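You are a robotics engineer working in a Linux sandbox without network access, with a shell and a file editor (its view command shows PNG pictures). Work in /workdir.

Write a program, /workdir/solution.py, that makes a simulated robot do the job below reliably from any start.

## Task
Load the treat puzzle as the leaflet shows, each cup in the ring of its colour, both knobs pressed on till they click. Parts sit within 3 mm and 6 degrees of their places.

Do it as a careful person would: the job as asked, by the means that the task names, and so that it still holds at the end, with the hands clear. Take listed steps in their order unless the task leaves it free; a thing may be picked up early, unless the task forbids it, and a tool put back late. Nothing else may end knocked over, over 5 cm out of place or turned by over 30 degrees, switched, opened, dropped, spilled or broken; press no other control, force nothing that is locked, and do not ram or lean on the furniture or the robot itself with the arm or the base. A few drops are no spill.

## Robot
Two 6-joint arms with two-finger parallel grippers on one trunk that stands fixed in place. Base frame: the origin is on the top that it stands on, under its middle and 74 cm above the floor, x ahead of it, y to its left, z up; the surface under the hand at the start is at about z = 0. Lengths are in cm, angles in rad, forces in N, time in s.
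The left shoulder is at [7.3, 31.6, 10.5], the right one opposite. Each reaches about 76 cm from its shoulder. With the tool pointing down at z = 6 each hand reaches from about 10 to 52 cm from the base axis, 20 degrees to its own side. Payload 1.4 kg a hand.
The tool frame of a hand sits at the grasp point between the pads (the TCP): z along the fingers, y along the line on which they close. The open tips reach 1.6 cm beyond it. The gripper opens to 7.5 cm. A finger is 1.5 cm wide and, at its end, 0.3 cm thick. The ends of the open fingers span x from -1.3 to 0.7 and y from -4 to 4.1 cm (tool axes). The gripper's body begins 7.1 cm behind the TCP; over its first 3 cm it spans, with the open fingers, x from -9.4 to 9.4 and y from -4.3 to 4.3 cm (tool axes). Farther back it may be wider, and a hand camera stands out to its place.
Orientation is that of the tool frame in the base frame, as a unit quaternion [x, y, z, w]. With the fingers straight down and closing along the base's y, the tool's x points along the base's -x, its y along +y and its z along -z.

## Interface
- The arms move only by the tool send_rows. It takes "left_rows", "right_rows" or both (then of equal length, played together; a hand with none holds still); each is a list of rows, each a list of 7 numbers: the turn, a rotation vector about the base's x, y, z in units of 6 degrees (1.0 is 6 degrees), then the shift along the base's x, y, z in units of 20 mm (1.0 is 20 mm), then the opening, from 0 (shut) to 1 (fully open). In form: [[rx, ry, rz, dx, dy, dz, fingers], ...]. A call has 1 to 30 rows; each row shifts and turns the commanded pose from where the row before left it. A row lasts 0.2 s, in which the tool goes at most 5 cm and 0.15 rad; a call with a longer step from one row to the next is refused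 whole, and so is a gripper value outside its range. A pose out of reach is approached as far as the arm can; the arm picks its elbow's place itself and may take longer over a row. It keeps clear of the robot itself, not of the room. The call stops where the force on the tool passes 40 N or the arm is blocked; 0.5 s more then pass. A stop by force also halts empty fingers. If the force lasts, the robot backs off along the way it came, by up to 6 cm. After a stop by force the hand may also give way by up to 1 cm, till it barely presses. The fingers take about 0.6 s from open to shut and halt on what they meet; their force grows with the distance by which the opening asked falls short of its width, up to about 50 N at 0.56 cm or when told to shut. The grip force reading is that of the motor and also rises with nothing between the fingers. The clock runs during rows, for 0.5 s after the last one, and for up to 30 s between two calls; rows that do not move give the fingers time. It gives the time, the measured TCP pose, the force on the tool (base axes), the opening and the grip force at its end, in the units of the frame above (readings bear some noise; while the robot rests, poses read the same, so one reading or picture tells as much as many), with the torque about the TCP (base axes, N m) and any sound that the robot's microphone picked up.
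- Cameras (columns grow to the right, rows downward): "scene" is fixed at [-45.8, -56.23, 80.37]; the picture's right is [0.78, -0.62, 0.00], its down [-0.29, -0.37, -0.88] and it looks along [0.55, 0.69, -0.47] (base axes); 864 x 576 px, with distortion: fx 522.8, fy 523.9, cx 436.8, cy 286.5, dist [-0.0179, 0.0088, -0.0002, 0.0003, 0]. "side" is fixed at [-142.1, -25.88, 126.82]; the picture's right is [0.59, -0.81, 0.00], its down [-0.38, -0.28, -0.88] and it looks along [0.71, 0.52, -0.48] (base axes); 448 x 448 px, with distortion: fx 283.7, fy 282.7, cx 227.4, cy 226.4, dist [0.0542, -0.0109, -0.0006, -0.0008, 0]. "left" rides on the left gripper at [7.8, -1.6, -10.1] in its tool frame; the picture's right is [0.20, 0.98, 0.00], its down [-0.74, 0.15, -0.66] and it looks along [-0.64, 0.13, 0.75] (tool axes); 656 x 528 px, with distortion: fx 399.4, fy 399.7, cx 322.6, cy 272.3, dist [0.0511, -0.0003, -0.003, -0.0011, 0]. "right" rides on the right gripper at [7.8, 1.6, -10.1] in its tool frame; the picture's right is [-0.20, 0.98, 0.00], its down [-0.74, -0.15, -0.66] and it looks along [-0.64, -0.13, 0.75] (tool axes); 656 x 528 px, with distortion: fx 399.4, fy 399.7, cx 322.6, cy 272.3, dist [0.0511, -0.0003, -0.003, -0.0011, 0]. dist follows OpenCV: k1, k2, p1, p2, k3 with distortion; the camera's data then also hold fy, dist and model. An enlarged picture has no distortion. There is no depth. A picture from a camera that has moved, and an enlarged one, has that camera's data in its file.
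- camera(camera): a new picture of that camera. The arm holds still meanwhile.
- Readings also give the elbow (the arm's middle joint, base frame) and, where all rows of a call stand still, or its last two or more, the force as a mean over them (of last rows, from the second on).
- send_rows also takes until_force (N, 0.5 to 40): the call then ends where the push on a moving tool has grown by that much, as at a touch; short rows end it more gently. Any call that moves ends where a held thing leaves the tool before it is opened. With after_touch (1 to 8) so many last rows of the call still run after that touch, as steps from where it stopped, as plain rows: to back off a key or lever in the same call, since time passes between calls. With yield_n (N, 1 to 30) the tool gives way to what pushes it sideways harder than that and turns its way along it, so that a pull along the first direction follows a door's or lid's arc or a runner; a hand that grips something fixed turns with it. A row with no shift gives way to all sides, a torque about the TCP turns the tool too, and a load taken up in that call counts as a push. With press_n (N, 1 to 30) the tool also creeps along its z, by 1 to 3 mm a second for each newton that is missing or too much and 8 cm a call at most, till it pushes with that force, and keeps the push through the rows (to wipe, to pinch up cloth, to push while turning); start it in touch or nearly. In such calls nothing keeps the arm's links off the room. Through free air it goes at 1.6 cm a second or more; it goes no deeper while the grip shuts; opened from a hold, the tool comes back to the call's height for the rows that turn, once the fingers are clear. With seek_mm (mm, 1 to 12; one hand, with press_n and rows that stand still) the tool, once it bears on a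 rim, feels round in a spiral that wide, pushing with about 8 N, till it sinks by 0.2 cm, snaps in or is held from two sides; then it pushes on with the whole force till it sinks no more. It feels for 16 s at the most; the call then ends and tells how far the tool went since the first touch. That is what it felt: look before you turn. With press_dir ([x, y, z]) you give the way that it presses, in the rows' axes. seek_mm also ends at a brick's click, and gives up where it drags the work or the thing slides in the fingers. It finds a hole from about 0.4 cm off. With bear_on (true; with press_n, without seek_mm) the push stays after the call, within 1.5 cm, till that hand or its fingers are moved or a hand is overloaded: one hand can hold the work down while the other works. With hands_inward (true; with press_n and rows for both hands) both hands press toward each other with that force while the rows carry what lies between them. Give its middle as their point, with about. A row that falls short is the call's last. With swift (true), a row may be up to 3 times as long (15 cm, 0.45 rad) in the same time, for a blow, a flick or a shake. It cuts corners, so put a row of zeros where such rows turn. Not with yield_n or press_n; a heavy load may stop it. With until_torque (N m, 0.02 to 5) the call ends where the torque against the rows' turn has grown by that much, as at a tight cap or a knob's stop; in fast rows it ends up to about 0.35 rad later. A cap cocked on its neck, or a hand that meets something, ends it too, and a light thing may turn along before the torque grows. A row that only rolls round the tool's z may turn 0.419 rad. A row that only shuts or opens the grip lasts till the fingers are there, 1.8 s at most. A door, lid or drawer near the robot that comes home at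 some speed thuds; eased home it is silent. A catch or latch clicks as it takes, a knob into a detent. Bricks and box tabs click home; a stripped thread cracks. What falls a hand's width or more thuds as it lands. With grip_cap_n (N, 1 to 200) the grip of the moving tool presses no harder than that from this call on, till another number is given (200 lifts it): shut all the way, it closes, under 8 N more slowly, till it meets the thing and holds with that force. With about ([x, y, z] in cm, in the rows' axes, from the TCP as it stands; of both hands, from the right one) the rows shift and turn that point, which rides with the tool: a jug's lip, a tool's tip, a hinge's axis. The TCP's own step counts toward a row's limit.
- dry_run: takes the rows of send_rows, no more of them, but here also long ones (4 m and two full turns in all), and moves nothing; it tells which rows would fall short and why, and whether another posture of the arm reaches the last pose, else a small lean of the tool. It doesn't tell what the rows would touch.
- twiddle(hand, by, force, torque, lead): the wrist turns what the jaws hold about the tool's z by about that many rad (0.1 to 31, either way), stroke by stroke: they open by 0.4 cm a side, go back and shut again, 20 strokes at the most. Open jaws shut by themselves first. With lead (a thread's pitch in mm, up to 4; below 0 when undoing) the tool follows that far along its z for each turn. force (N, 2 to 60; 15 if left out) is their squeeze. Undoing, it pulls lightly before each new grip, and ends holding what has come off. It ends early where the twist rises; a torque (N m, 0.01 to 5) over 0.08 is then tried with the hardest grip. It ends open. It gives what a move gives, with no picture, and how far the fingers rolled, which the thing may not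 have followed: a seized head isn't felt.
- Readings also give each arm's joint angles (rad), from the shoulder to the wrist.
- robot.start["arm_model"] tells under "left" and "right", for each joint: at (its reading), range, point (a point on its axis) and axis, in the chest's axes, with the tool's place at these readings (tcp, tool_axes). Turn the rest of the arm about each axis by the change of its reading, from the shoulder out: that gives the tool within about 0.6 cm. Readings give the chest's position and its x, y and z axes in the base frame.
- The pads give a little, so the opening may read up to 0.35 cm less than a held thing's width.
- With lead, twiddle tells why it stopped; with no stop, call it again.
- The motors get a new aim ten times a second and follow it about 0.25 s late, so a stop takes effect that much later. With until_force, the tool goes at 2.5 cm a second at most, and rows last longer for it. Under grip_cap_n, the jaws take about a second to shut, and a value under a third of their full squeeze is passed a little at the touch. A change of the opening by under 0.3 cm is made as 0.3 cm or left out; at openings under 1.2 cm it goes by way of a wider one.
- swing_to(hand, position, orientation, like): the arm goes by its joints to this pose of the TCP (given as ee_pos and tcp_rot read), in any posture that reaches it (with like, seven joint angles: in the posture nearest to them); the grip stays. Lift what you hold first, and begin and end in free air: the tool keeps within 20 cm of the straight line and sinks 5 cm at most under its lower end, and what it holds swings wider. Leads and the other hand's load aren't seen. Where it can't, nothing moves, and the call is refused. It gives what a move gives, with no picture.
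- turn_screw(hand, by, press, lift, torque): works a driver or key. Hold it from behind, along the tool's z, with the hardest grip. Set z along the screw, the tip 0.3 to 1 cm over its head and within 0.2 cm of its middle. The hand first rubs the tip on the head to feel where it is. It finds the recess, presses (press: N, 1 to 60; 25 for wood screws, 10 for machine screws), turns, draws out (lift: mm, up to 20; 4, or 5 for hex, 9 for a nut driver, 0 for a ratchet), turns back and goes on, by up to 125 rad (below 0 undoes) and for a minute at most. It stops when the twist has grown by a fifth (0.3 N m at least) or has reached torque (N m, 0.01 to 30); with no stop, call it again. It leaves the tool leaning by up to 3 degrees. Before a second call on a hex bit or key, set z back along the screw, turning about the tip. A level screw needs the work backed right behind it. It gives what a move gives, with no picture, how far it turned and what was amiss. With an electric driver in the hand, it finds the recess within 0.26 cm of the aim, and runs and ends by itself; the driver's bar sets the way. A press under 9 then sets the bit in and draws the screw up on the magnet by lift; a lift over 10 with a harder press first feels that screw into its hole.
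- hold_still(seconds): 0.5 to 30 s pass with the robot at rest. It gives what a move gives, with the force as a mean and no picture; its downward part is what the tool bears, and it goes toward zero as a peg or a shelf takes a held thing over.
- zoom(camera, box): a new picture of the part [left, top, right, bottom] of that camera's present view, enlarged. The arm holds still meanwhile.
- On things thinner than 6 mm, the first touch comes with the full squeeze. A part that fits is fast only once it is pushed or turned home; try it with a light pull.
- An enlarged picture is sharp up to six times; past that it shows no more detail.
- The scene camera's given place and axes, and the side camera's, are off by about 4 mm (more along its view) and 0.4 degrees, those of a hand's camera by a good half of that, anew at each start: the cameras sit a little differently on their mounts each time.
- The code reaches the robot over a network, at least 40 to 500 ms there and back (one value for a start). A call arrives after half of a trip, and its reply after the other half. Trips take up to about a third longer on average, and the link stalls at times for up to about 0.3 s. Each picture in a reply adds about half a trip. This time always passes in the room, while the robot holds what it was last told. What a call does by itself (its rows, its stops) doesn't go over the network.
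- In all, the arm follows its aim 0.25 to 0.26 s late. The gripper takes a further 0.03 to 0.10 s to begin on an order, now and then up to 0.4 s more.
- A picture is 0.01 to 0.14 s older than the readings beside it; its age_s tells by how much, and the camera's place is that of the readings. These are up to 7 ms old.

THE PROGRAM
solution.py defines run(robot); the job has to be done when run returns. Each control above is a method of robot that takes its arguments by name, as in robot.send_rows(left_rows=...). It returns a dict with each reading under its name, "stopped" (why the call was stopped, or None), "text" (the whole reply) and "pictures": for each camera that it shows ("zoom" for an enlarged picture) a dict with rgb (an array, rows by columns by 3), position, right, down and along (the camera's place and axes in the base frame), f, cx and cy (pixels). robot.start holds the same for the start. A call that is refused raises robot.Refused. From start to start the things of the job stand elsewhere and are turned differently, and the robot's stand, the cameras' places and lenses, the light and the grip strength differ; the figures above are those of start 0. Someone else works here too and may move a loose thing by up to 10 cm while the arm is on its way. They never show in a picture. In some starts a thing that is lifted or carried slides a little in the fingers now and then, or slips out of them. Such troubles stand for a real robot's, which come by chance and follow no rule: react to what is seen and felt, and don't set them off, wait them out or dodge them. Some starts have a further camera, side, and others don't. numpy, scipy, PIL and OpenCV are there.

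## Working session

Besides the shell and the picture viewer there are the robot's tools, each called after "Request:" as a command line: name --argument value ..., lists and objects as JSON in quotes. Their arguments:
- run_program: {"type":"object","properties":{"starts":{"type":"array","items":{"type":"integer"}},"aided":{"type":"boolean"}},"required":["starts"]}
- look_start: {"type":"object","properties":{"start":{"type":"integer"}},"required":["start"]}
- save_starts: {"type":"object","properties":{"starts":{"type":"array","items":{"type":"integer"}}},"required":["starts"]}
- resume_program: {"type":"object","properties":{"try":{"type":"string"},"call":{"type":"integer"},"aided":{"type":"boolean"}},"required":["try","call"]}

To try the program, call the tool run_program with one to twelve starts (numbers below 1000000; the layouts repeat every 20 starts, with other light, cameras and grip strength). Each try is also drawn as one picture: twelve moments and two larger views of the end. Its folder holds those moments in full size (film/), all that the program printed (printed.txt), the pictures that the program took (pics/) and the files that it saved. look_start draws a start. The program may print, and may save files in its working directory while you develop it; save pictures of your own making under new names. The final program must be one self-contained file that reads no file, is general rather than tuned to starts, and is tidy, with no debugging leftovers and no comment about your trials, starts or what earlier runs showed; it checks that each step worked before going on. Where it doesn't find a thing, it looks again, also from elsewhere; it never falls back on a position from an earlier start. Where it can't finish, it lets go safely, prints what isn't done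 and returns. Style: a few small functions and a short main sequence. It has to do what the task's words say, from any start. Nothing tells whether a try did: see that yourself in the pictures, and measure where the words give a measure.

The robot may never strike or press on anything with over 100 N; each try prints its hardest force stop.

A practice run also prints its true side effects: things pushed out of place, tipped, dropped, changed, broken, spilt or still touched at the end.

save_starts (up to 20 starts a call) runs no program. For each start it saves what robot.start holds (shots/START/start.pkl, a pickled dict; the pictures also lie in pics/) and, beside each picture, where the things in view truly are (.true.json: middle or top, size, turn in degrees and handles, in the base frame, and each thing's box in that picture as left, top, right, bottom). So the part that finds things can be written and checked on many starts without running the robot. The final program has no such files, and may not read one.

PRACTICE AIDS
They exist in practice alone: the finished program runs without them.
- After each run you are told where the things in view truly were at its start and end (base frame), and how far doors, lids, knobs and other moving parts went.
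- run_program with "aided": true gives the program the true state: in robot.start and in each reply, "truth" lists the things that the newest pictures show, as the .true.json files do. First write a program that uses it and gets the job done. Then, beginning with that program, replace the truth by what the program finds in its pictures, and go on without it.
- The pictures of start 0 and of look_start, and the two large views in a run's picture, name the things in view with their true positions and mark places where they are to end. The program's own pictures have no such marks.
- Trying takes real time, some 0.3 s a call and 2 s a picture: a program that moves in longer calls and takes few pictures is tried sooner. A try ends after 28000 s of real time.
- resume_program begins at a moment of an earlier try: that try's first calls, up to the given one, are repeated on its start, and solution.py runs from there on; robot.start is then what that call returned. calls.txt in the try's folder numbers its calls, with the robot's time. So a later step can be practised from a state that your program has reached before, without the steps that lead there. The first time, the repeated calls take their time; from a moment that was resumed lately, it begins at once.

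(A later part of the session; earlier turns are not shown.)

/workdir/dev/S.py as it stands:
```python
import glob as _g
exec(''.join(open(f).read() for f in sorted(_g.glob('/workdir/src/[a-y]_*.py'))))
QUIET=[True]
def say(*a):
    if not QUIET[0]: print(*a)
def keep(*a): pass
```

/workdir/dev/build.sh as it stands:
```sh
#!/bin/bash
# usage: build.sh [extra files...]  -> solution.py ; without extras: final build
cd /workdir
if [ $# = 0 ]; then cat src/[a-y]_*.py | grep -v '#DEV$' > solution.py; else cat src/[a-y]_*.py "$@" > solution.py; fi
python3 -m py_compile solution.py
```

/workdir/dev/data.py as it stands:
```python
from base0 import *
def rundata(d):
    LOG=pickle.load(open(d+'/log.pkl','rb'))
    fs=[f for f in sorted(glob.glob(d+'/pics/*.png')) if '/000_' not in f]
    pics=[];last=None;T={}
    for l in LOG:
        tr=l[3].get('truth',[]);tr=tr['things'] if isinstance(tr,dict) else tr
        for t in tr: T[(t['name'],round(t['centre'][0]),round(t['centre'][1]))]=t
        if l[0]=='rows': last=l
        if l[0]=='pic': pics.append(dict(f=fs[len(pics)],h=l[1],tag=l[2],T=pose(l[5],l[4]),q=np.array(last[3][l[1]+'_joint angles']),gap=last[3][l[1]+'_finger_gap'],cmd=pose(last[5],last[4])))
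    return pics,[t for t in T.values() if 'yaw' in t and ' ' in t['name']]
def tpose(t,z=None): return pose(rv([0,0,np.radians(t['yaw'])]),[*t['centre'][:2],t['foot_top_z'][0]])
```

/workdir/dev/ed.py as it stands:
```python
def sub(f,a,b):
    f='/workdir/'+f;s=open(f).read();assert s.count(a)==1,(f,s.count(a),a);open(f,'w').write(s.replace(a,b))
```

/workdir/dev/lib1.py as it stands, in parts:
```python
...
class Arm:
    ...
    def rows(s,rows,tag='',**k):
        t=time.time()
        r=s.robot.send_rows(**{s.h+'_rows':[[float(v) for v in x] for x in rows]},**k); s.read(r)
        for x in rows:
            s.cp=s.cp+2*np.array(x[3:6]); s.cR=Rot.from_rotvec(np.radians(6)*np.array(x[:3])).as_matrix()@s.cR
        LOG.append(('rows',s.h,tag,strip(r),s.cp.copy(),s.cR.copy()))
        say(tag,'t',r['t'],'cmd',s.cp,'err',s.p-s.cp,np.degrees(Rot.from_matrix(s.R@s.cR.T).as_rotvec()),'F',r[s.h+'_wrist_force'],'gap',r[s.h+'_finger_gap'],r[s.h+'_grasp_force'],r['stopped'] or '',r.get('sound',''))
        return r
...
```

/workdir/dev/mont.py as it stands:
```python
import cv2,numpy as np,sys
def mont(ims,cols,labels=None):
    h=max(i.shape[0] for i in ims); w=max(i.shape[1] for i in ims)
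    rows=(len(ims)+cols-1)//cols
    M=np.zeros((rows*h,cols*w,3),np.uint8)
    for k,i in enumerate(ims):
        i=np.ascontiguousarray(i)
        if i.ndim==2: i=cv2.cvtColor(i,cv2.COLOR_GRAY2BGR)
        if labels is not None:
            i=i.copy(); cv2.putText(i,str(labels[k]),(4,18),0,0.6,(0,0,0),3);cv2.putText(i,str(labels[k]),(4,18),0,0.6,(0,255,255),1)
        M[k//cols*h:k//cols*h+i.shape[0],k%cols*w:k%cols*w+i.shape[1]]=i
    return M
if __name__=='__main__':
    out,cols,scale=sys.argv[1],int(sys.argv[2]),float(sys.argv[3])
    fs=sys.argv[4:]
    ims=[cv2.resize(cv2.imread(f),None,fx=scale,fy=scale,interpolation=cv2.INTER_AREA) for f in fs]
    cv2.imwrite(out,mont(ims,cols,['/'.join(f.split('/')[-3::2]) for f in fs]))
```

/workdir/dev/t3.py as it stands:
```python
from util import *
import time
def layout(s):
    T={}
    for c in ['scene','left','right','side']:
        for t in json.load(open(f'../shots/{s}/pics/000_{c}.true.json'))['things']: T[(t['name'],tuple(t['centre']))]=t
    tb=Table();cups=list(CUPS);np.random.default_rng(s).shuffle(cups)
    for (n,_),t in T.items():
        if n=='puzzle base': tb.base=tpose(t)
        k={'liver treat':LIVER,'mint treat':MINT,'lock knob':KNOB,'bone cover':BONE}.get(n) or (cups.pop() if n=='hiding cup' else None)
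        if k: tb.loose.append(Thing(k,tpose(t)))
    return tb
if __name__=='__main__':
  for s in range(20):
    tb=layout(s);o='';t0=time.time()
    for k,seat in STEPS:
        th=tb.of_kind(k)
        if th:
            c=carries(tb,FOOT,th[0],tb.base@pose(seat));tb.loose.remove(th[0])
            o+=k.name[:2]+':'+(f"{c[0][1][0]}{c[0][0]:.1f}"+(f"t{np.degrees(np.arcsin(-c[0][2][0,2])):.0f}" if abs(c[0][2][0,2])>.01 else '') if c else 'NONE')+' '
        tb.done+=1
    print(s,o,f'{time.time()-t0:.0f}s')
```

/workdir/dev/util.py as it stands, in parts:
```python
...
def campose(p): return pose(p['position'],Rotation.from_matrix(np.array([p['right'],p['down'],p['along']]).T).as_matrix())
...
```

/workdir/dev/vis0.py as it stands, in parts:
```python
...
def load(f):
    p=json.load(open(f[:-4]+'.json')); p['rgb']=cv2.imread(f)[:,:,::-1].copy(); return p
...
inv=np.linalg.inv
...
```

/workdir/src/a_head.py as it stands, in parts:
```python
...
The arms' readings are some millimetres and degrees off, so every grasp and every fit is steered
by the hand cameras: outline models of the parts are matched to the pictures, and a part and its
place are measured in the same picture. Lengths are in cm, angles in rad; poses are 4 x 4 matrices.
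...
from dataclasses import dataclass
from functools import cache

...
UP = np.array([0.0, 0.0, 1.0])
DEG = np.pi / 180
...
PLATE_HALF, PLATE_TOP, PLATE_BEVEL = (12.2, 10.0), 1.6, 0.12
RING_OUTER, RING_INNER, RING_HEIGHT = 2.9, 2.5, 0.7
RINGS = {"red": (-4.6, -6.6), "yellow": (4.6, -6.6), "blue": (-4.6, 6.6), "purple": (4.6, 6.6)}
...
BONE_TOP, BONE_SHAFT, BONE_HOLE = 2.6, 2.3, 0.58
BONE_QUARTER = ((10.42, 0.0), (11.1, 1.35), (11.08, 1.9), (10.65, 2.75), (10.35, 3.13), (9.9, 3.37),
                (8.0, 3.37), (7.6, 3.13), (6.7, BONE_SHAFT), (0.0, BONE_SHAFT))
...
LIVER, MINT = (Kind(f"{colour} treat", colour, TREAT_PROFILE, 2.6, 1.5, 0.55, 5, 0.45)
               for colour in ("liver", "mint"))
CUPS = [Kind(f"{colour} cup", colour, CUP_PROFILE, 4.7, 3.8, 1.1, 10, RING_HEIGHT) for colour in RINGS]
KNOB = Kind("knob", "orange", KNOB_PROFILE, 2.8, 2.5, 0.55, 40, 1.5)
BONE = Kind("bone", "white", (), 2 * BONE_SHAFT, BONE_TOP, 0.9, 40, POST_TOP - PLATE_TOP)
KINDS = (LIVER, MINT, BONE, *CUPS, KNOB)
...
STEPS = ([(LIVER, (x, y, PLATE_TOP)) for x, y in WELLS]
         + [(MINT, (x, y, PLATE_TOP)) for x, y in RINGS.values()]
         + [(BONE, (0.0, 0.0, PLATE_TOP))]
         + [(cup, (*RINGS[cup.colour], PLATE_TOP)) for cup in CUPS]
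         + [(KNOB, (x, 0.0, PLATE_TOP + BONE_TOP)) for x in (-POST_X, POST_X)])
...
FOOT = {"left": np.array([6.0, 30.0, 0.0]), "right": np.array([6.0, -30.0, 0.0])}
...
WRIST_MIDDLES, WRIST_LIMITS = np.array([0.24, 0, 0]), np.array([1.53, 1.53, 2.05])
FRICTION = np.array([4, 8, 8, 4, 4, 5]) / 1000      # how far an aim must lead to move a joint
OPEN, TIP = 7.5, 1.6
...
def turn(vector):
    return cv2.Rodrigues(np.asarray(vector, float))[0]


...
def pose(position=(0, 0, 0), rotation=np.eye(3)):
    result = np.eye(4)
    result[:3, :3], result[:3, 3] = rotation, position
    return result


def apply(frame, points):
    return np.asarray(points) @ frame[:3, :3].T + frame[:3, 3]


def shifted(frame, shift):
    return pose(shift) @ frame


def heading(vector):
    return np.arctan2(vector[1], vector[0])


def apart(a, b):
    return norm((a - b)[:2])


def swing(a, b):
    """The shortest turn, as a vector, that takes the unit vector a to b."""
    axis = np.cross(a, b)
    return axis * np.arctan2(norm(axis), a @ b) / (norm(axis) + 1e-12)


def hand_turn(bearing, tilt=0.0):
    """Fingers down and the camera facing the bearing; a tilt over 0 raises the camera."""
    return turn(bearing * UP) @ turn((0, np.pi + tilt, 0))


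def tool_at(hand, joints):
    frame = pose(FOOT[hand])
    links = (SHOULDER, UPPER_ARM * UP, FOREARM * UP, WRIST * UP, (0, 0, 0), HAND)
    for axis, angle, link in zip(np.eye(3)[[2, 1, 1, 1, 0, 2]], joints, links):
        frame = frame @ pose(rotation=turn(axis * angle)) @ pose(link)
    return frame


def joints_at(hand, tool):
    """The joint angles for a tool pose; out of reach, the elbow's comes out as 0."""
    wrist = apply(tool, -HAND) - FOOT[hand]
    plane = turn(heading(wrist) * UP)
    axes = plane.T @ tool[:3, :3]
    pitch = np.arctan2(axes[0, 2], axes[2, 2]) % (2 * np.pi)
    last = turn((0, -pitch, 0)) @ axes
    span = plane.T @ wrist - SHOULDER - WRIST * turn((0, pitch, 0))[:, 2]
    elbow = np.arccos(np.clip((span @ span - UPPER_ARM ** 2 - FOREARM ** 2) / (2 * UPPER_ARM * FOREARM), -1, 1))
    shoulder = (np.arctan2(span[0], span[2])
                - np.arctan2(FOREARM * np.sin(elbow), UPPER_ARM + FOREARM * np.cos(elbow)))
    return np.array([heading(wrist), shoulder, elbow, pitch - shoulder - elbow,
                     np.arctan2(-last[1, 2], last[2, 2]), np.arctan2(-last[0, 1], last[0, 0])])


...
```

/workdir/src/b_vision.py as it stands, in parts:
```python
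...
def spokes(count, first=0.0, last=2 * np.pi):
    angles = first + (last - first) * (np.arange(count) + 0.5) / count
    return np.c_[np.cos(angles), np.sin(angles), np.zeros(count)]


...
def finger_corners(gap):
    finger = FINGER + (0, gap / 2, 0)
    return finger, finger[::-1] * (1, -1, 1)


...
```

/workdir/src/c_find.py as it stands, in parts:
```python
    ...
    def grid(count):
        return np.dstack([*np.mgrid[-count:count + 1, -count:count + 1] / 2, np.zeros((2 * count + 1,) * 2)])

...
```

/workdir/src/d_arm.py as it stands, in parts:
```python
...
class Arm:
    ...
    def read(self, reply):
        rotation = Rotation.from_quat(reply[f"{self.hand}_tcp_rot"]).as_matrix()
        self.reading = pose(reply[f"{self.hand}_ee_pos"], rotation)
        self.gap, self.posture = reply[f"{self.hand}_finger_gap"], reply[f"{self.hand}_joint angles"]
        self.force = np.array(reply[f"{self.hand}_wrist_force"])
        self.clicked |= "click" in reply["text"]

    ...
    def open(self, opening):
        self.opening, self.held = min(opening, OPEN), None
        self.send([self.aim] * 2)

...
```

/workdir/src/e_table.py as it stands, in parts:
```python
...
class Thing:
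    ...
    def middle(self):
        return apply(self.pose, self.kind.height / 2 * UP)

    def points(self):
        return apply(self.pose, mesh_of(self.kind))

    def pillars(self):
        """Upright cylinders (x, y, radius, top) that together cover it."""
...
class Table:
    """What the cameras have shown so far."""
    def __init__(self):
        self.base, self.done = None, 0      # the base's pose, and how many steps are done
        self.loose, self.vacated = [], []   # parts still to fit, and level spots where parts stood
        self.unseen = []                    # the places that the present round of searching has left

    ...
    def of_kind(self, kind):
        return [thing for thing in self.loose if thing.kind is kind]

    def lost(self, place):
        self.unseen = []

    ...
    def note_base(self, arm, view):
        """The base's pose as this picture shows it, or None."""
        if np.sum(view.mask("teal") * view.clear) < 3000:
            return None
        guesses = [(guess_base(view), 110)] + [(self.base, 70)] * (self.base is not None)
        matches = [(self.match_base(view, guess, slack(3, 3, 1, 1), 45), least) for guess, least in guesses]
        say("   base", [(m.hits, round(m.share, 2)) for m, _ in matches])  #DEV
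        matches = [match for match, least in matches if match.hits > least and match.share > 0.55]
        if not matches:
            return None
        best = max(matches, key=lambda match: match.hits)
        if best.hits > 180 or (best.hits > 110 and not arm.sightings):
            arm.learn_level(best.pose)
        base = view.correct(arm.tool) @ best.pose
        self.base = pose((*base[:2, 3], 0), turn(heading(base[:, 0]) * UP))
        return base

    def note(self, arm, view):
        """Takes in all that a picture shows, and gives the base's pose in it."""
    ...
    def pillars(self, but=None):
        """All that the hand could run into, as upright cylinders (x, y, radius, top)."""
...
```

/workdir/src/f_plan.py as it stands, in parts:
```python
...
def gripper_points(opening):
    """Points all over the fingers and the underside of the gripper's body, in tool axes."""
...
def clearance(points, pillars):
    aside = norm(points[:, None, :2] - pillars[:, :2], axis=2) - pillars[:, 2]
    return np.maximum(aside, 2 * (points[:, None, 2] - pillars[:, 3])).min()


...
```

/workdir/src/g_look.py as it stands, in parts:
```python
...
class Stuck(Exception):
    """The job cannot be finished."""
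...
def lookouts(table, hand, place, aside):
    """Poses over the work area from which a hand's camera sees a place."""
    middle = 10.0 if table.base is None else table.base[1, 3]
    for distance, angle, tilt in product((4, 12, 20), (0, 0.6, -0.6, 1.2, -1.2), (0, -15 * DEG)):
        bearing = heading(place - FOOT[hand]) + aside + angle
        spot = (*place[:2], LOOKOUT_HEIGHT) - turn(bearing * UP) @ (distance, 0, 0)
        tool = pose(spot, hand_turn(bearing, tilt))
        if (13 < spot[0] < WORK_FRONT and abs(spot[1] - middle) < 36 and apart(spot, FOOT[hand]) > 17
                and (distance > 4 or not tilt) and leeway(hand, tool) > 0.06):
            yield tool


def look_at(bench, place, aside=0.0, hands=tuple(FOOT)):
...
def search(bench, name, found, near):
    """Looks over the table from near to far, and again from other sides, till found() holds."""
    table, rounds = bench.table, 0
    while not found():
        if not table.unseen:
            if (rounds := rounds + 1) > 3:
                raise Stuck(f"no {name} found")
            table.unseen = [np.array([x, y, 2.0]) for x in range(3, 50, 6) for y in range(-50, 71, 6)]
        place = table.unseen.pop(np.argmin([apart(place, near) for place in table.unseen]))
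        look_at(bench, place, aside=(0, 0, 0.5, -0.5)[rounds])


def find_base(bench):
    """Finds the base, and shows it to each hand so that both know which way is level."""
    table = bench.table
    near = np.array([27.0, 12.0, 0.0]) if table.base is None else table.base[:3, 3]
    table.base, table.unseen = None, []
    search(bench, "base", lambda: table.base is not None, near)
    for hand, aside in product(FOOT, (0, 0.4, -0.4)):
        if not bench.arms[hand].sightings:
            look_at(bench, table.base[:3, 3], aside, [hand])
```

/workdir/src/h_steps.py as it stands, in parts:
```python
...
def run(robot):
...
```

```bash
cd /workdir && sed -i 's/^from functools import cache/from functools import cache\nfrom itertools import islice, product/' src/a_head.py && cat > dev/mock.py <<'E'
"""Kinematic stand-in for the robot, to exercise the program's logic offline."""
from util import *
from t3 import layout
import sys,time
RGB=dict(teal=(50,160,155),red=(170,35,35),yellow=(185,160,30),blue=(45,85,160),purple=(120,55,155),liver=(120,75,58),mint=(95,145,60),orange=(215,120,35))
class Refused(Exception): pass
class Mock:
    Refused=Refused
    def __init__(s,n,trouble=None):
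        s.rng=r=np.random.default_rng(n);tb=layout(n%20);s.base,s.things=tb.base,tb.loose;s.trouble=trouble;s.calls=s.pics=0;s.bumps=[]
        bone=tb.of_kind(BONE)[0];s.trays=[shifted(bone.pose,(-7.8,0,-.8)),pose((30,s.base[1,3]+28,0))]
        for k in KINDS:
            while len(tb.of_kind(k))<sum(a is k for a,_ in STEPS):
                p=apply(s.trays[k not in CUPS],(*r.uniform(-9,3,2),.8))
                if clearance(p[None],tb.pillars())>3: s.things.append(Thing(k,pose(p)))
        s.a={h:dict(aim=pose(FOOT[h]+(33.6,0,12.5),hand_turn(0)),gap=7.5,held=None,err=np.r_[r.normal(size=3)*.035],off=np.r_[r.normal(size=2)*.5,-.5]) for h in FOOT}
        for h,a in s.a.items(): a['q']=joints_at(h,a['aim']);a['T']=a['aim']
        s.st=pickle.load(open('/workdir/shots/0/start.pkl','rb'))
        s.mount={h:inv(pose(s.st[h+'_ee_pos'],Rotation.from_quat(s.st[h+'_tcp_rot']).as_matrix()))@campose(s.st['pictures'][h]) for h in FOOT}
        s.start=s.reply();s.start['pictures']={h:s.camera(h)['pictures'][h] for h in FOOT}
    def true(s,h):
        a=s.a[h];T=a['T'];A=turn(UP*heading(T[:3,3]-FOOT[h]));return pose(T[:3,3]+A@a['off'],turn(A@a['err'])@T[:3,:3])
    def reply(s,stopped=None,text=''):
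        r=dict(stopped=stopped,text=text,t=s.calls,pictures={})
        for h,a in s.a.items(): r|={h+'_ee_pos':a['T'][:3,3].round(2),h+'_tcp_rot':Rotation.from_matrix(a['T'][:3,:3]).as_quat().round(3),h+'_finger_gap':a['gap'],h+'_joint angles':[0]*7,h+'_wrist_force':[0,0,a.get('f',0)],h+'_grasp_force':0}
        return r
    def aims(s,k):
        h='left' if 'left_rows' in k else 'right';T=s.a[h]['aim'];assert 0<len(k[h+'_rows'])<=30
        for r in k[h+'_rows']:
            r=np.array(r);assert np.isfinite(r).all();T=pose(T[:3,3]+2*r[3:6],turn(r[:3]*6*DEG)@T[:3,:3]);yield h,T,r
    def ok(s,h,T):
        j=joints_at(h,T);return j[2]>.01 and j[2]<2.81 and (abs(j[3:]-WRIST_MIDDLES)<WRIST_LIMITS+.04).all() and norm(apply(T,gripper_points(7.5))[:,:2],axis=1).min()>4
    def dry_run(s,**k):
        s.calls+=1;return dict(text='every row is in reach' if all(s.ok(h,T) for h,T,_ in s.aims(k)) else 'would fall short')
    def swing_to(s,hand,position,orientation,like):
        s.calls+=1;s.a[hand]['aim']=pose(position,Rotation.from_quat(orientation).as_matrix());s.a[hand]['f']=0;return s.reply()
    def hold_still(s,seconds): return s.reply()
    def floor(s,t,force=0):
        p=apply(inv(s.base),t.middle)
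        if (abs(p[:2])<PLATE_HALF).all():
            for k,seat in STEPS:
                d=apart(p,np.array(seat))
                if k.profile==t.kind.profile and d<1.2: return seat[2]+(k.entry if d>.25 else .35*(k is KNOB and not getattr(t,'home',0)))
            return PLATE_TOP
        return .8*any((abs(apply(inv(T),t.middle)[:2])<12.5).all() for T in s.trays)
    def rest(s,t):
        m=t.middle;z=t.pose[:3,2];goal=UP*np.sign(z[2]) if abs(z[2])>.68 else z*(1,1,0)/norm(z[:2])
        t.pose=pose(m,turn(swing(z,goal))@t.pose[:3,:3])@pose(-t.kind.height/2*UP);t.pose=shifted(t.pose,(s.floor(t)-t.points()[:,2].min())*UP)
    def send_rows(s,**k):
        s.calls+=1;text=''
        for h,T,r in list(s.aims(k)):
            if norm(r[:3])*6*DEG>.15 or norm(r[3:6])>2.5 or not 0<=r[6]<=1: raise Refused(f'row too long {r}')
        for h,T,r in list(s.aims(k)):
            a=s.a[h];a['aim']=T;a['f']=0
            if s.ok(h,T):
                q=joints_at(h,pose(T[:3,3].round(1),T[:3,:3]));w=FRICTION*1.3;a['q']=np.clip(a['q'],q-w,q+w);a['T']=tool_at(h,a['q'])
            else: text='out of reach';s.bumps.append(('reach',s.calls,T[:3,3].round()))
            o=r[6]*7.5
            if a['held']:
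                t,G=a['held'];t.pose=s.true(h)@G;d=s.floor(t)-t.points()[:,2].min()
                if t.kind is KNOB and s.floor(t)<4.7 and s.floor(t)>4.3 and max(5*d,k.get('press_n',0))>15: t.home=1;text='click';d=s.floor(t)-t.points()[:,2].min();a['T']=shifted(a['T'],d*UP);a['f']=max(0,5*d)
                elif d>0: a['T']=shifted(a['T'],d*UP);a['f']=5*d
                t.pose=s.true(h)@G
                if o>t.kind.width: a['held']=None;a['gap']=o;s.rest(t)
            else:
                for t in s.things:
                    G=inv(s.true(h))@t.pose;m=apply(inv(s.true(h)),t.middle)
                    if o<t.kind.width<a['gap'] and abs(m[0])<(6 if t.kind is BONE else 1.2) and abs(m[1])<(a['gap']-t.kind.width)/2+.2 and apply(s.true(h),TIP*UP)[2]<t.points()[:,2].max()-.2:
                        G=pose(m*(1,0,1),turn(swing(G[:3,2],G[:3,2]*(1,0,1)/norm(G[[0,2],2])))@G[:3,:3])@pose(-t.kind.height/2*UP);a['held']=(t,G);o=t.kind.width-.1;break
                a['gap']=o
            tb=Table();tb.base=s.base;tb.loose=[t for t in s.things if not(a['held'] and t is a['held'][0])];P=tb.pillars();P=P[P[:,2]!=RING_OUTER]
            if clearance(apply(s.true(h),gripper_points(round(a['gap'],1))),P)<-.25: s.bumps.append(('bump',s.calls,T[:3,3].round()))
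            if s.trouble and (x:=s.trouble(s,h)): return s.reply(x,x)
        return s.reply(None,text)
    def camera(s,camera):
        s.calls+=1;s.pics+=1;h=camera;T=s.true(h);C=T@s.mount[h];K=np.array([[400,0,323],[0,400,272],[0,0,1.]]);im=np.full((528*2,656*2,3),175,np.uint8);eye=C[:3,3]
        def poly(P,c,hull=True):
            x=apply(inv(C),P)
            if x[:,2].min()<.5: return
            x=x@K.T;x=np.int32((x[:,:2]/x[:,2:]*2+.5)*16)
            cv2.fillPoly(im,[cv2.convexHull(x) if hull else x],[int(v) for v in c],8,4)
        def slab(F,hx,hy,z,c):
            for i in np.linspace(-1,1,5)[:-1]:
                for j in np.linspace(-1,1,5)[:-1]: poly(apply(F,[((i+a)*hx,(j+b)*hy,k) for a in(0,.5) for b in(0,.5) for k in(0.1,z)]),c)
        for F in s.trays: slab(F,12.5,12.5,.8,(165,135,85))
        slab(s.base,*PLATE_HALF,1.57,RGB['teal']);L=[]
        for c,(x,y) in RINGS.items():
            sp=spokes(32)
            for i in range(32): L.append((apply(s.base,[(x,y,z)+r*sp[j] for j in(i-1,i) for r in(2.5,2.9) for z in(1.6,2.3)]),RGB[c],True))
        def draw_all(L):
            for P,c,hl in sorted(L,key=lambda l:-norm(l[0].mean(0)-eye)): poly(P,c,hl)
        low=[t for t in s.things if t.kind in(LIVER,MINT) and t.middle[2]<3];draw_all(L+[(t.points(),RGB[t.kind.colour],True) for t in low])
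        b=[t for t in s.things if t.kind is BONE][0];on=apart(b.middle,s.base[:3,3])<.5 and b.pose[2,3]<3
        def bone():
            top=np.array([(x,y,0) for x,y in BONE_QUARTER]);top=np.vstack([top,top[::-1]*(-1,1,1)]);top=np.vstack([top,-top])
            for z in np.linspace(0,2.6,6): poly(apply(b.pose,top+z*UP),(200,200,195) if z>2.5 else(135,120,105),False)
            for x in(-8.8,8.8): poly(apply(b.pose,(x,0,2.6)+BONE_HOLE*spokes(20)),(50,45,40))
        if on: bone()
        for x in(-8.8,8.8): poly(apply(s.base,np.vstack([(x,0,z)+.47*spokes(12) for z in(4.2 if on else 1.6,5.5)])),(35,120,118))
        if not on: bone()
        draw_all([(t.points(),np.array(RGB[t.kind.colour])*(.85 if t.kind in CUPS else 1),True) for t in s.things if t not in low and t is not b])
        for c in finger_corners(s.a[h]['gap']):
            c=c if c[0,2]<-4 else c[::-1];poly(apply(T,np.vstack([c,c[-1]+(-4,0,-4),c[0]+(0,0,-2)])),(45,45,47),False)
        im=cv2.GaussianBlur(cv2.resize(im,(656,528),interpolation=cv2.INTER_AREA),(0,0),.7);C=s.a[h]['T']@s.mount[h];s.last=im
        return dict(text='',pictures={h:dict(rgb=im,f=400,cx=323,cy=272,position=C[:3,3],right=C[:3,0],down=C[:3,1],along=C[:3,2])})
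    def result(s):
        return [k.name for k,seat in STEPS if not any(t.kind is k and norm(t.middle-apply(s.base,seat+k.height/2*UP))<.3 and (t.pose[2,2]>.99 or k in(LIVER,MINT) and abs(t.pose[2,2])>.99) for t in s.things)]
S._Spy=lambda r:r;S.truth_check=lambda *a:None
def trial(n,trouble=None):
    m=Mock(n,trouble);t=time.time();f=open(f'/tmp/mock{n}.log','w');S.say=lambda *a:print(f'#{m.calls}',*a,file=f,flush=True)
    S.run(m);b={x[1]:x for x in m.bumps};print(n,'missing',m.result(),'calls',m.calls,'pics',m.pics,'bumps',list(b.values())[:4],f'{time.time()-t:.0f}s',flush=True);return m
if __name__=='__main__':
    np.set_printoptions(precision=1)
    for n in sys.argv[1:]: trial(int(n))
E
cd dev && timeout 500 python3 mock.py 1 2>&1 | tail -8; head -30 /tmp/mock1.log | cut -c1-170; grep -E 'SETBACK|RESULT|LOOK' /tmp/mock1.log
```

```text
1 missing ['bone', 'knob'] calls 612 pics 160 bumps [('bump', 430, array([28.,  6.,  5.])), ('bump', 431, array([28.,  6.,  5.])), ('bump', 432, array([28.,  6.,  5.])), ('bump', 434, array([28.,  6.,  5.]))] 41s
#7 LOOK left [27. 10.] [24.1 12.8]
#8    base [(353, np.float64(0.95))]
#8    seen left live[43.5 26.2  0.2]
#11 LOOK right [23.9 12.4] [19.3  1.4]
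#12    base [(367, np.float64(0.94)), (367, np.float64(0.94))]
#12    seen right 
#15 PLAN liver treat left 0.6 tilt -8 [43.4 26.3  2.4] 0 [28.5 12.8  3.8] -78
#17    seen left live[44.  26.8  0.1]
#20    pick [ 0.3  0.3 -0.8] 72 1.0
#23    pick [-0.   0.1  0.1] 72 1.0
#25    shut [ 0.5 -0.   1.4] 2.5
#28    held [ 0.1 -0.1 -0.3] [-0. -0.  0.] 43 1.0 
#28    base [(222, np.float64(0.92)), (222, np.float64(0.92))]
#28    seen left yell[ 20.9 -13.5   0.9]
#31    held [ 0.1 -0.1 -0.3] [-0. -0.  0.] 43 1.0 
#31    sight 206 0.92
#31    miss [ 1.4 -0.1  2.3]
#34    held [ 0.1 -0.1 -0.3] [-0. -0.  0.] 43 1.0 
#34    sight 199 0.93
#34    miss [-0.4  0.  -0.2]
#35    lower [ 0.6 -0.3  5.2] [0 0 0]
#36    lower [0.1 0.1 1.6] [0 0 0]
#37    lower [0.1 0.  1. ] [0 0 0]
#38    lower [0.2 0.  0.3] [0 0 0]
#39    held [ 0.1 -0.1 -0.3] [-0. -0.  0.] 43 1.0 
#39    sight 195 0.94
#39    seated? [0.  0.2 0.4] [ 0.2 -0.   0. ]
#42    seated? [-0.1  0.1  0.3] [-0.  -0.1 -0. ]
#42 RESULT liver treat True 72 1.0
#44 LOOK left [21. 16.] [17.  16.6]
#7 LOOK left [27. 10.] [24.1 12.8]
#11 LOOK right [23.9 12.4] [19.3  1.4]
#42 RESULT liver treat True 72 1.0
#44 LOOK left [21. 16.] [17.  16.6]
#73 RESULT liver treat True 72 1.0
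#100 RESULT liver treat True 72 1.0
#124 RESULT mint treat True 72 1.0
#150 RESULT mint treat True 72 1.0
#175 RESULT mint treat True 72 1.0
#202 RESULT mint treat True 72 1.0
#205 LOOK right [15. -2.] [13.8 -5.8]
#209 LOOK left [9. 4.] [14.6 14.6]
#213 LOOK right [ 9. 22.] [15.2 11.7]
#216 LOOK right [ 9. 28.] [19.4 10.9]
#219 LOOK right [21. 34.] [16.4 14.5]
#222 LOOK right [ 3. 22.] [15.2  6.2]
#225 LOOK right [ 9. -8.] [ 19.5 -13.8]
#228 LOOK right [39. -8.] [ 35.7 -10.2]
#248 SETBACK the base has moved
#253 LOOK left [21. 40.] [23.6 28.3]
#257 LOOK right [ 27. -14.] [ 23.8 -16.4]
#261 LOOK left [  9. -14.] [15.1 -3.7]
#264 LOOK left [ 21. -20.] [17.6 -8.5]
#267 LOOK left [15. 46.] [17.5 42.9]
#271 LOOK right [ 33. -20.] [ 29.2 -21.4]
#275 LOOK left [  3. -14.] [15.4  1.7]
#278 LOOK left [ 21. -26.] [ 17.9 -14.4]
#281 LOOK left [  3. -20.] [15.3 -4.2]
#285 LOOK left [15. 52.] [15.8 48.1]
#288 LOOK left [45. 52.] [34.5 46.1]
#292 LOOK right [ 45. -26.] [ 34.5 -20.3]
#296 LOOK left [  3. -26.] [ 15.2 -10.1]
#299 LOOK left [ 21. -32.] [ 16.3 -12.6]
#302 LOOK left [15. 58.] [18.4 46.5]
#305 LOOK left [ 9. 58.] [14.7 47.4]
#309 LOOK right [ 27. -38.] [ 26.9 -18. ]
#313 LOOK left [15. 64.] [21.7 45.2]
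#316 LOOK left [39. 64.] [35.6 44.3]
#320 LOOK right [ 45. -38.] [ 31.1 -23.6]
#324 LOOK left [27. 16.] [23.7 18.2]
#327 LOOK left [27. 10.] [24.1 12.8]
#330 LOOK left [33. 10.] [29.8 12.4]
#335 SETBACK the bone is no longer there
#339 LOOK left [21. 10.] [18.6 13.2]
#344 SETBACK the bone is no longer there
#348 LOOK left [21. 10.] [18.6 13.2]
#353 SETBACK the bone is no longer there
#382 RESULT red cup False 23 0.32
#408 RESULT yellow cup False 22 0.31
#436 RESULT blue cup False 24 0.33
#460 RESULT purple cup False 23 0.32
#536 RESULT knob True 72 1.0
#611 RESULT knob False 72 1.0
```

```bash
cd /workdir/dev && sed -n '/^#228/,/^#248 SET/p' /tmp/mock1.log | cut -c1-150; python3 - <<'E'
from ed import sub
sub('src/g_look.py','''    table, rounds = bench.table, 0
    while not found():
        if not table.unseen:
            if (rounds := rounds + 1) > 3:
                raise Stuck(f"no {name} found")
            table.unseen = [np.array([x, y, 2.0]) for x in range(3, 50, 6) for y in range(-50, 71, 6)]
        place = table.unseen.pop(np.argmin([apart(place, near) for place in table.unseen]))
        look_at(bench, place, aside=(0, 0, 0.5, -0.5)[rounds])
''','''    table, asides = bench.table, [0.0, 0.0, 0.5, -0.5]
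    while not found():
        if not table.unseen:
            table.unseen, asides = table.grid(6), asides[1:]
            if not asides:
                raise Stuck(f"no {name} found")
        place = table.unseen.pop(np.argmin([apart(place, near) for place in table.unseen]))
        look_at(bench, place, asides[0])
''')
sub('src/g_look.py','''    near = np.array([27.0, 12.0, 0.0]) if table.base is None else table.base[:3, 3]
    table.base, table.unseen = None, []
    search(bench, "base", lambda: table.base is not None, near)
''','''    table.base, table.unseen = None, table.grid(13)
    search(bench, "base", lambda: table.base is not None, table.middle)
''')
sub('src/g_look.py','''    middle = 10.0 if table.base is None else table.base[1, 3]
''','')
sub('src/g_look.py',"abs(spot[1] - middle)","abs(spot - table.middle)[1]")
sub('src/e_table.py','''    def lost(self, place):''','''    def grid(self, step):
        """Places all over the work area, apart from those where the robot stands."""
        places = [np.array([x, y, 2.0]) for x in np.arange(50, 0, -step)
                  for y in self.middle[1] + step * np.arange(-(42 // step), 42 // step + 1)]
        return [place for place in places if all(apart(place, foot) > 7 for foot in (*FOOT.values(), 0))]

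    def lost(self, place):''')
sub('src/e_table.py','''        self.loose, self.vacated = [], []''','''        self.middle = np.array([27.0, 12.0, 0.0])
        self.loose, self.vacated = [], []''')
sub('src/e_table.py','''turn(heading(base[:, 0]) * UP))
''','''turn(heading(base[:, 0]) * UP))
        if not self.done:
            self.middle = self.base[:3, 3]
''')
sub('src/e_table.py','round(m.share, 2)) for m, _','round(float(m.share), 2)) for m, _')
E
cd ..; dev/build.sh dev/hooks.py; cd dev;  timeout 500 python3 mock.py 8 2>&1 | tail -8
```

```text
#228 LOOK right [39. -8.] [ 35.7 -10.2]
#229    base [(72, np.float64(0.99)), (70, np.float64(0.99))]
#229    seen right purp[30.  -9.1  0.8] bone[ 38.2 -14.3   0.8]
#237 PLAN bone right 2.8 tilt -24 [ 38.1 -14.8   3.4] 89 [23.9 12.7  4.2] -3
#239    base [(166, np.float64(0.86)), (160, np.float64(0.86))]
#239    seen right purp[30.1 -9.1  0.8] bone[ 38.2 -14.3   0.8]
#241    pick [-0.   0.7 -0.3] 104 0.81
#243    pick [-0.   0.2 -0.2] 105 0.79
#245    shut [-0.  -0.1  0.8] 4.5
#248    held [-0.   0.1  0.4] [ 0.   0.  -0.1] 64 0.67 
#248    base [(57, np.float64(0.97)), (57, np.float64(0.97))]
#248    seen right 
#248 SETBACK the base has moved
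8 missing ['knob'] calls 530 pics 138 bumps [] 32s
```

Request:
run_program --starts '[8,9]' --aided true

```text
start 8: the program crashed; ended at 1796 s after 1154 calls; force stops 0; side effects: none; picture: runs/013_start8/film.png
truly, at the start (base frame, cm): puzzle base middle [30.0, 6.8, 2.9], turned 1.0 degrees; mint treat middle [38.8, 40.6, 1.6], turned 0.0 degrees; liver treat middle [39.5, 28.9, 1.6], turned 37.0 degrees; mint treat middle [34.1, 25.0, 1.6], turned 175.0 degrees; liver treat middle [20.2, 36.1, 1.6], turned 15.0 degrees; mint treat middle [28.1, 36.5, 1.6], turned 92.0 degrees; liver treat middle [34.6, 33.4, 1.6], turned -50.0 degrees; mint treat middle [20.2, 31.1, 1.6], turned 1.0 degrees; hiding cup middle [31.1, -28.2, 2.7], turned -82.0 degrees; hiding cup middle [20.7, -15.9, 2.7], turned -128.0 degrees; hiding cup middle [22.6, -31.9, 2.7], turned 51.0 degrees; bone cover middle [38.4, -22.1, 2.1], turned -82.0 degrees; lock knob middle [29.4, 25.6, 2.1], turned -65.0 degrees; treat parts board middle [29.4, 33.4, 0.6], turned -90.0 degrees; cup parts board middle [30.7, -23.2, 0.6], turned -82.0 degrees; puzzle leaflet middle [59.9, 15.8, 13.3], turned -91.0 degrees
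truly, at the end (base frame, cm): puzzle base middle [30.0, 6.8, 2.9], turned 1.0 degrees; mint treat middle [34.5, 13.6, 2.6], turned -100.0 degrees; liver treat middle [30.0, 6.6, 2.6], turned 168.0 degrees; mint treat middle [25.6, 0.0, 2.6], turned -120.0 degrees; mint treat middle [25.1, 13.2, 2.6], turned 35.0 degrees; liver treat middle [25.5, 6.8, 2.6], turned -69.0 degrees; hiding cup middle [25.3, 13.2, 3.7], turned -48.0 degrees; hiding cup middle [25.5, 0.0, 3.7], turned -21.0 degrees; hiding cup middle [34.8, 0.3, 3.7], turned -111.0 degrees; hiding cup middle [34.5, 13.4, 3.7], turned 153.0 degrees; bone cover middle [30.1, 6.8, 3.1], turned 1.0 degrees; lock knob middle [22.1, 40.9, 2.1], turned -90.0 degrees; lock knob middle [29.4, 25.6, 2.1], turned -65.0 degrees; treat parts board middle [29.4, 33.4, 0.6], turned -90.0 degrees; cup parts board middle [30.7, -23.2, 0.6], turned -82.0 degrees; head parts board middle [30.5, -42.5, -19.6], turned -90.0 degrees
Traceback (most recent call last):
  File "solution.py", line 1031, in run
    search(bench, kind.name, lambda: table.of_kind(kind), table.base[:3, 3])
    ~~~~~~^^^^^^^^^^^^^^^^^^^^^^^^^^^^^^^^^^^^^^^^^^^^^^^^^^^^^^^^^^^^^^^^^^
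  File "solution.py", line 861, in search
    raise Stuck(f"no {name} found")
<run_path>.Stuck: no purple cup found

start 9: the program ran to its end; ended at 1059 s after 765 calls; force stops 2, the hardest at 49 N; side effects: none; picture: runs/013_start9/film.png
truly, at the start (base frame, cm): puzzle base middle [21.6, 10.0, 2.9], turned -178.0 degrees; mint treat middle [37.7, 43.4, 1.6], turned -89.0 degrees; liver treat middle [40.3, 35.8, 1.6], turned -156.0 degrees; mint treat middle [32.2, 39.4, 1.6], turned -100.0 degrees; liver treat middle [21.1, 30.5, 1.6], turned 8.0 degrees; mint treat middle [34.0, 32.4, 1.6], turned -3.0 degrees; liver treat middle [21.2, 43.8, 1.6], turned -100.0 degrees; mint treat middle [20.5, 37.5, 1.6], turned -124.0 degrees; hiding cup middle [29.0, -11.4, 2.7], turned -47.0 degrees; hiding cup middle [32.2, -26.1, 2.7], turned 177.0 degrees; hiding cup middle [4.0, -11.0, 1.9], turned -53.0 degrees; hiding cup middle [22.0, -14.0, 2.7], turned -178.0 degrees; bone cover middle [39.1, -17.5, 2.1], turned -88.0 degrees; lock knob middle [26.5, 25.8, 2.1], turned 55.0 degrees; lock knob middle [20.4, 25.0, 2.1], turned 159.0 degrees; treat parts board middle [30.8, 35.7, 0.6], turned -89.0 degrees
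truly, at the end (base frame, cm): puzzle base middle [21.6, 10.0, 2.9], turned -178.0 degrees; hiding cup middle [26.4, 3.5, 3.7], turned 1.0 degrees; hiding cup middle [25.9, 16.7, 3.7], turned -121.0 degrees; hiding cup middle [16.7, 16.4, 3.7], turned -35.0 degrees; hiding cup middle [17.1, 3.3, 3.7], turned -140.0 degrees; bone cover middle [21.6, 10.0, 3.1], turned -178.0 degrees; lock knob middle [30.4, 10.3, 5.7], turned -77.0 degrees; lock knob middle [12.8, 9.8, 5.7], turned 146.0 degrees; treat parts board middle [30.8, 35.9, 0.6], turned -90.0 degrees; cup parts board middle [31.3, -17.8, 0.6], turned -88.0 degrees
```

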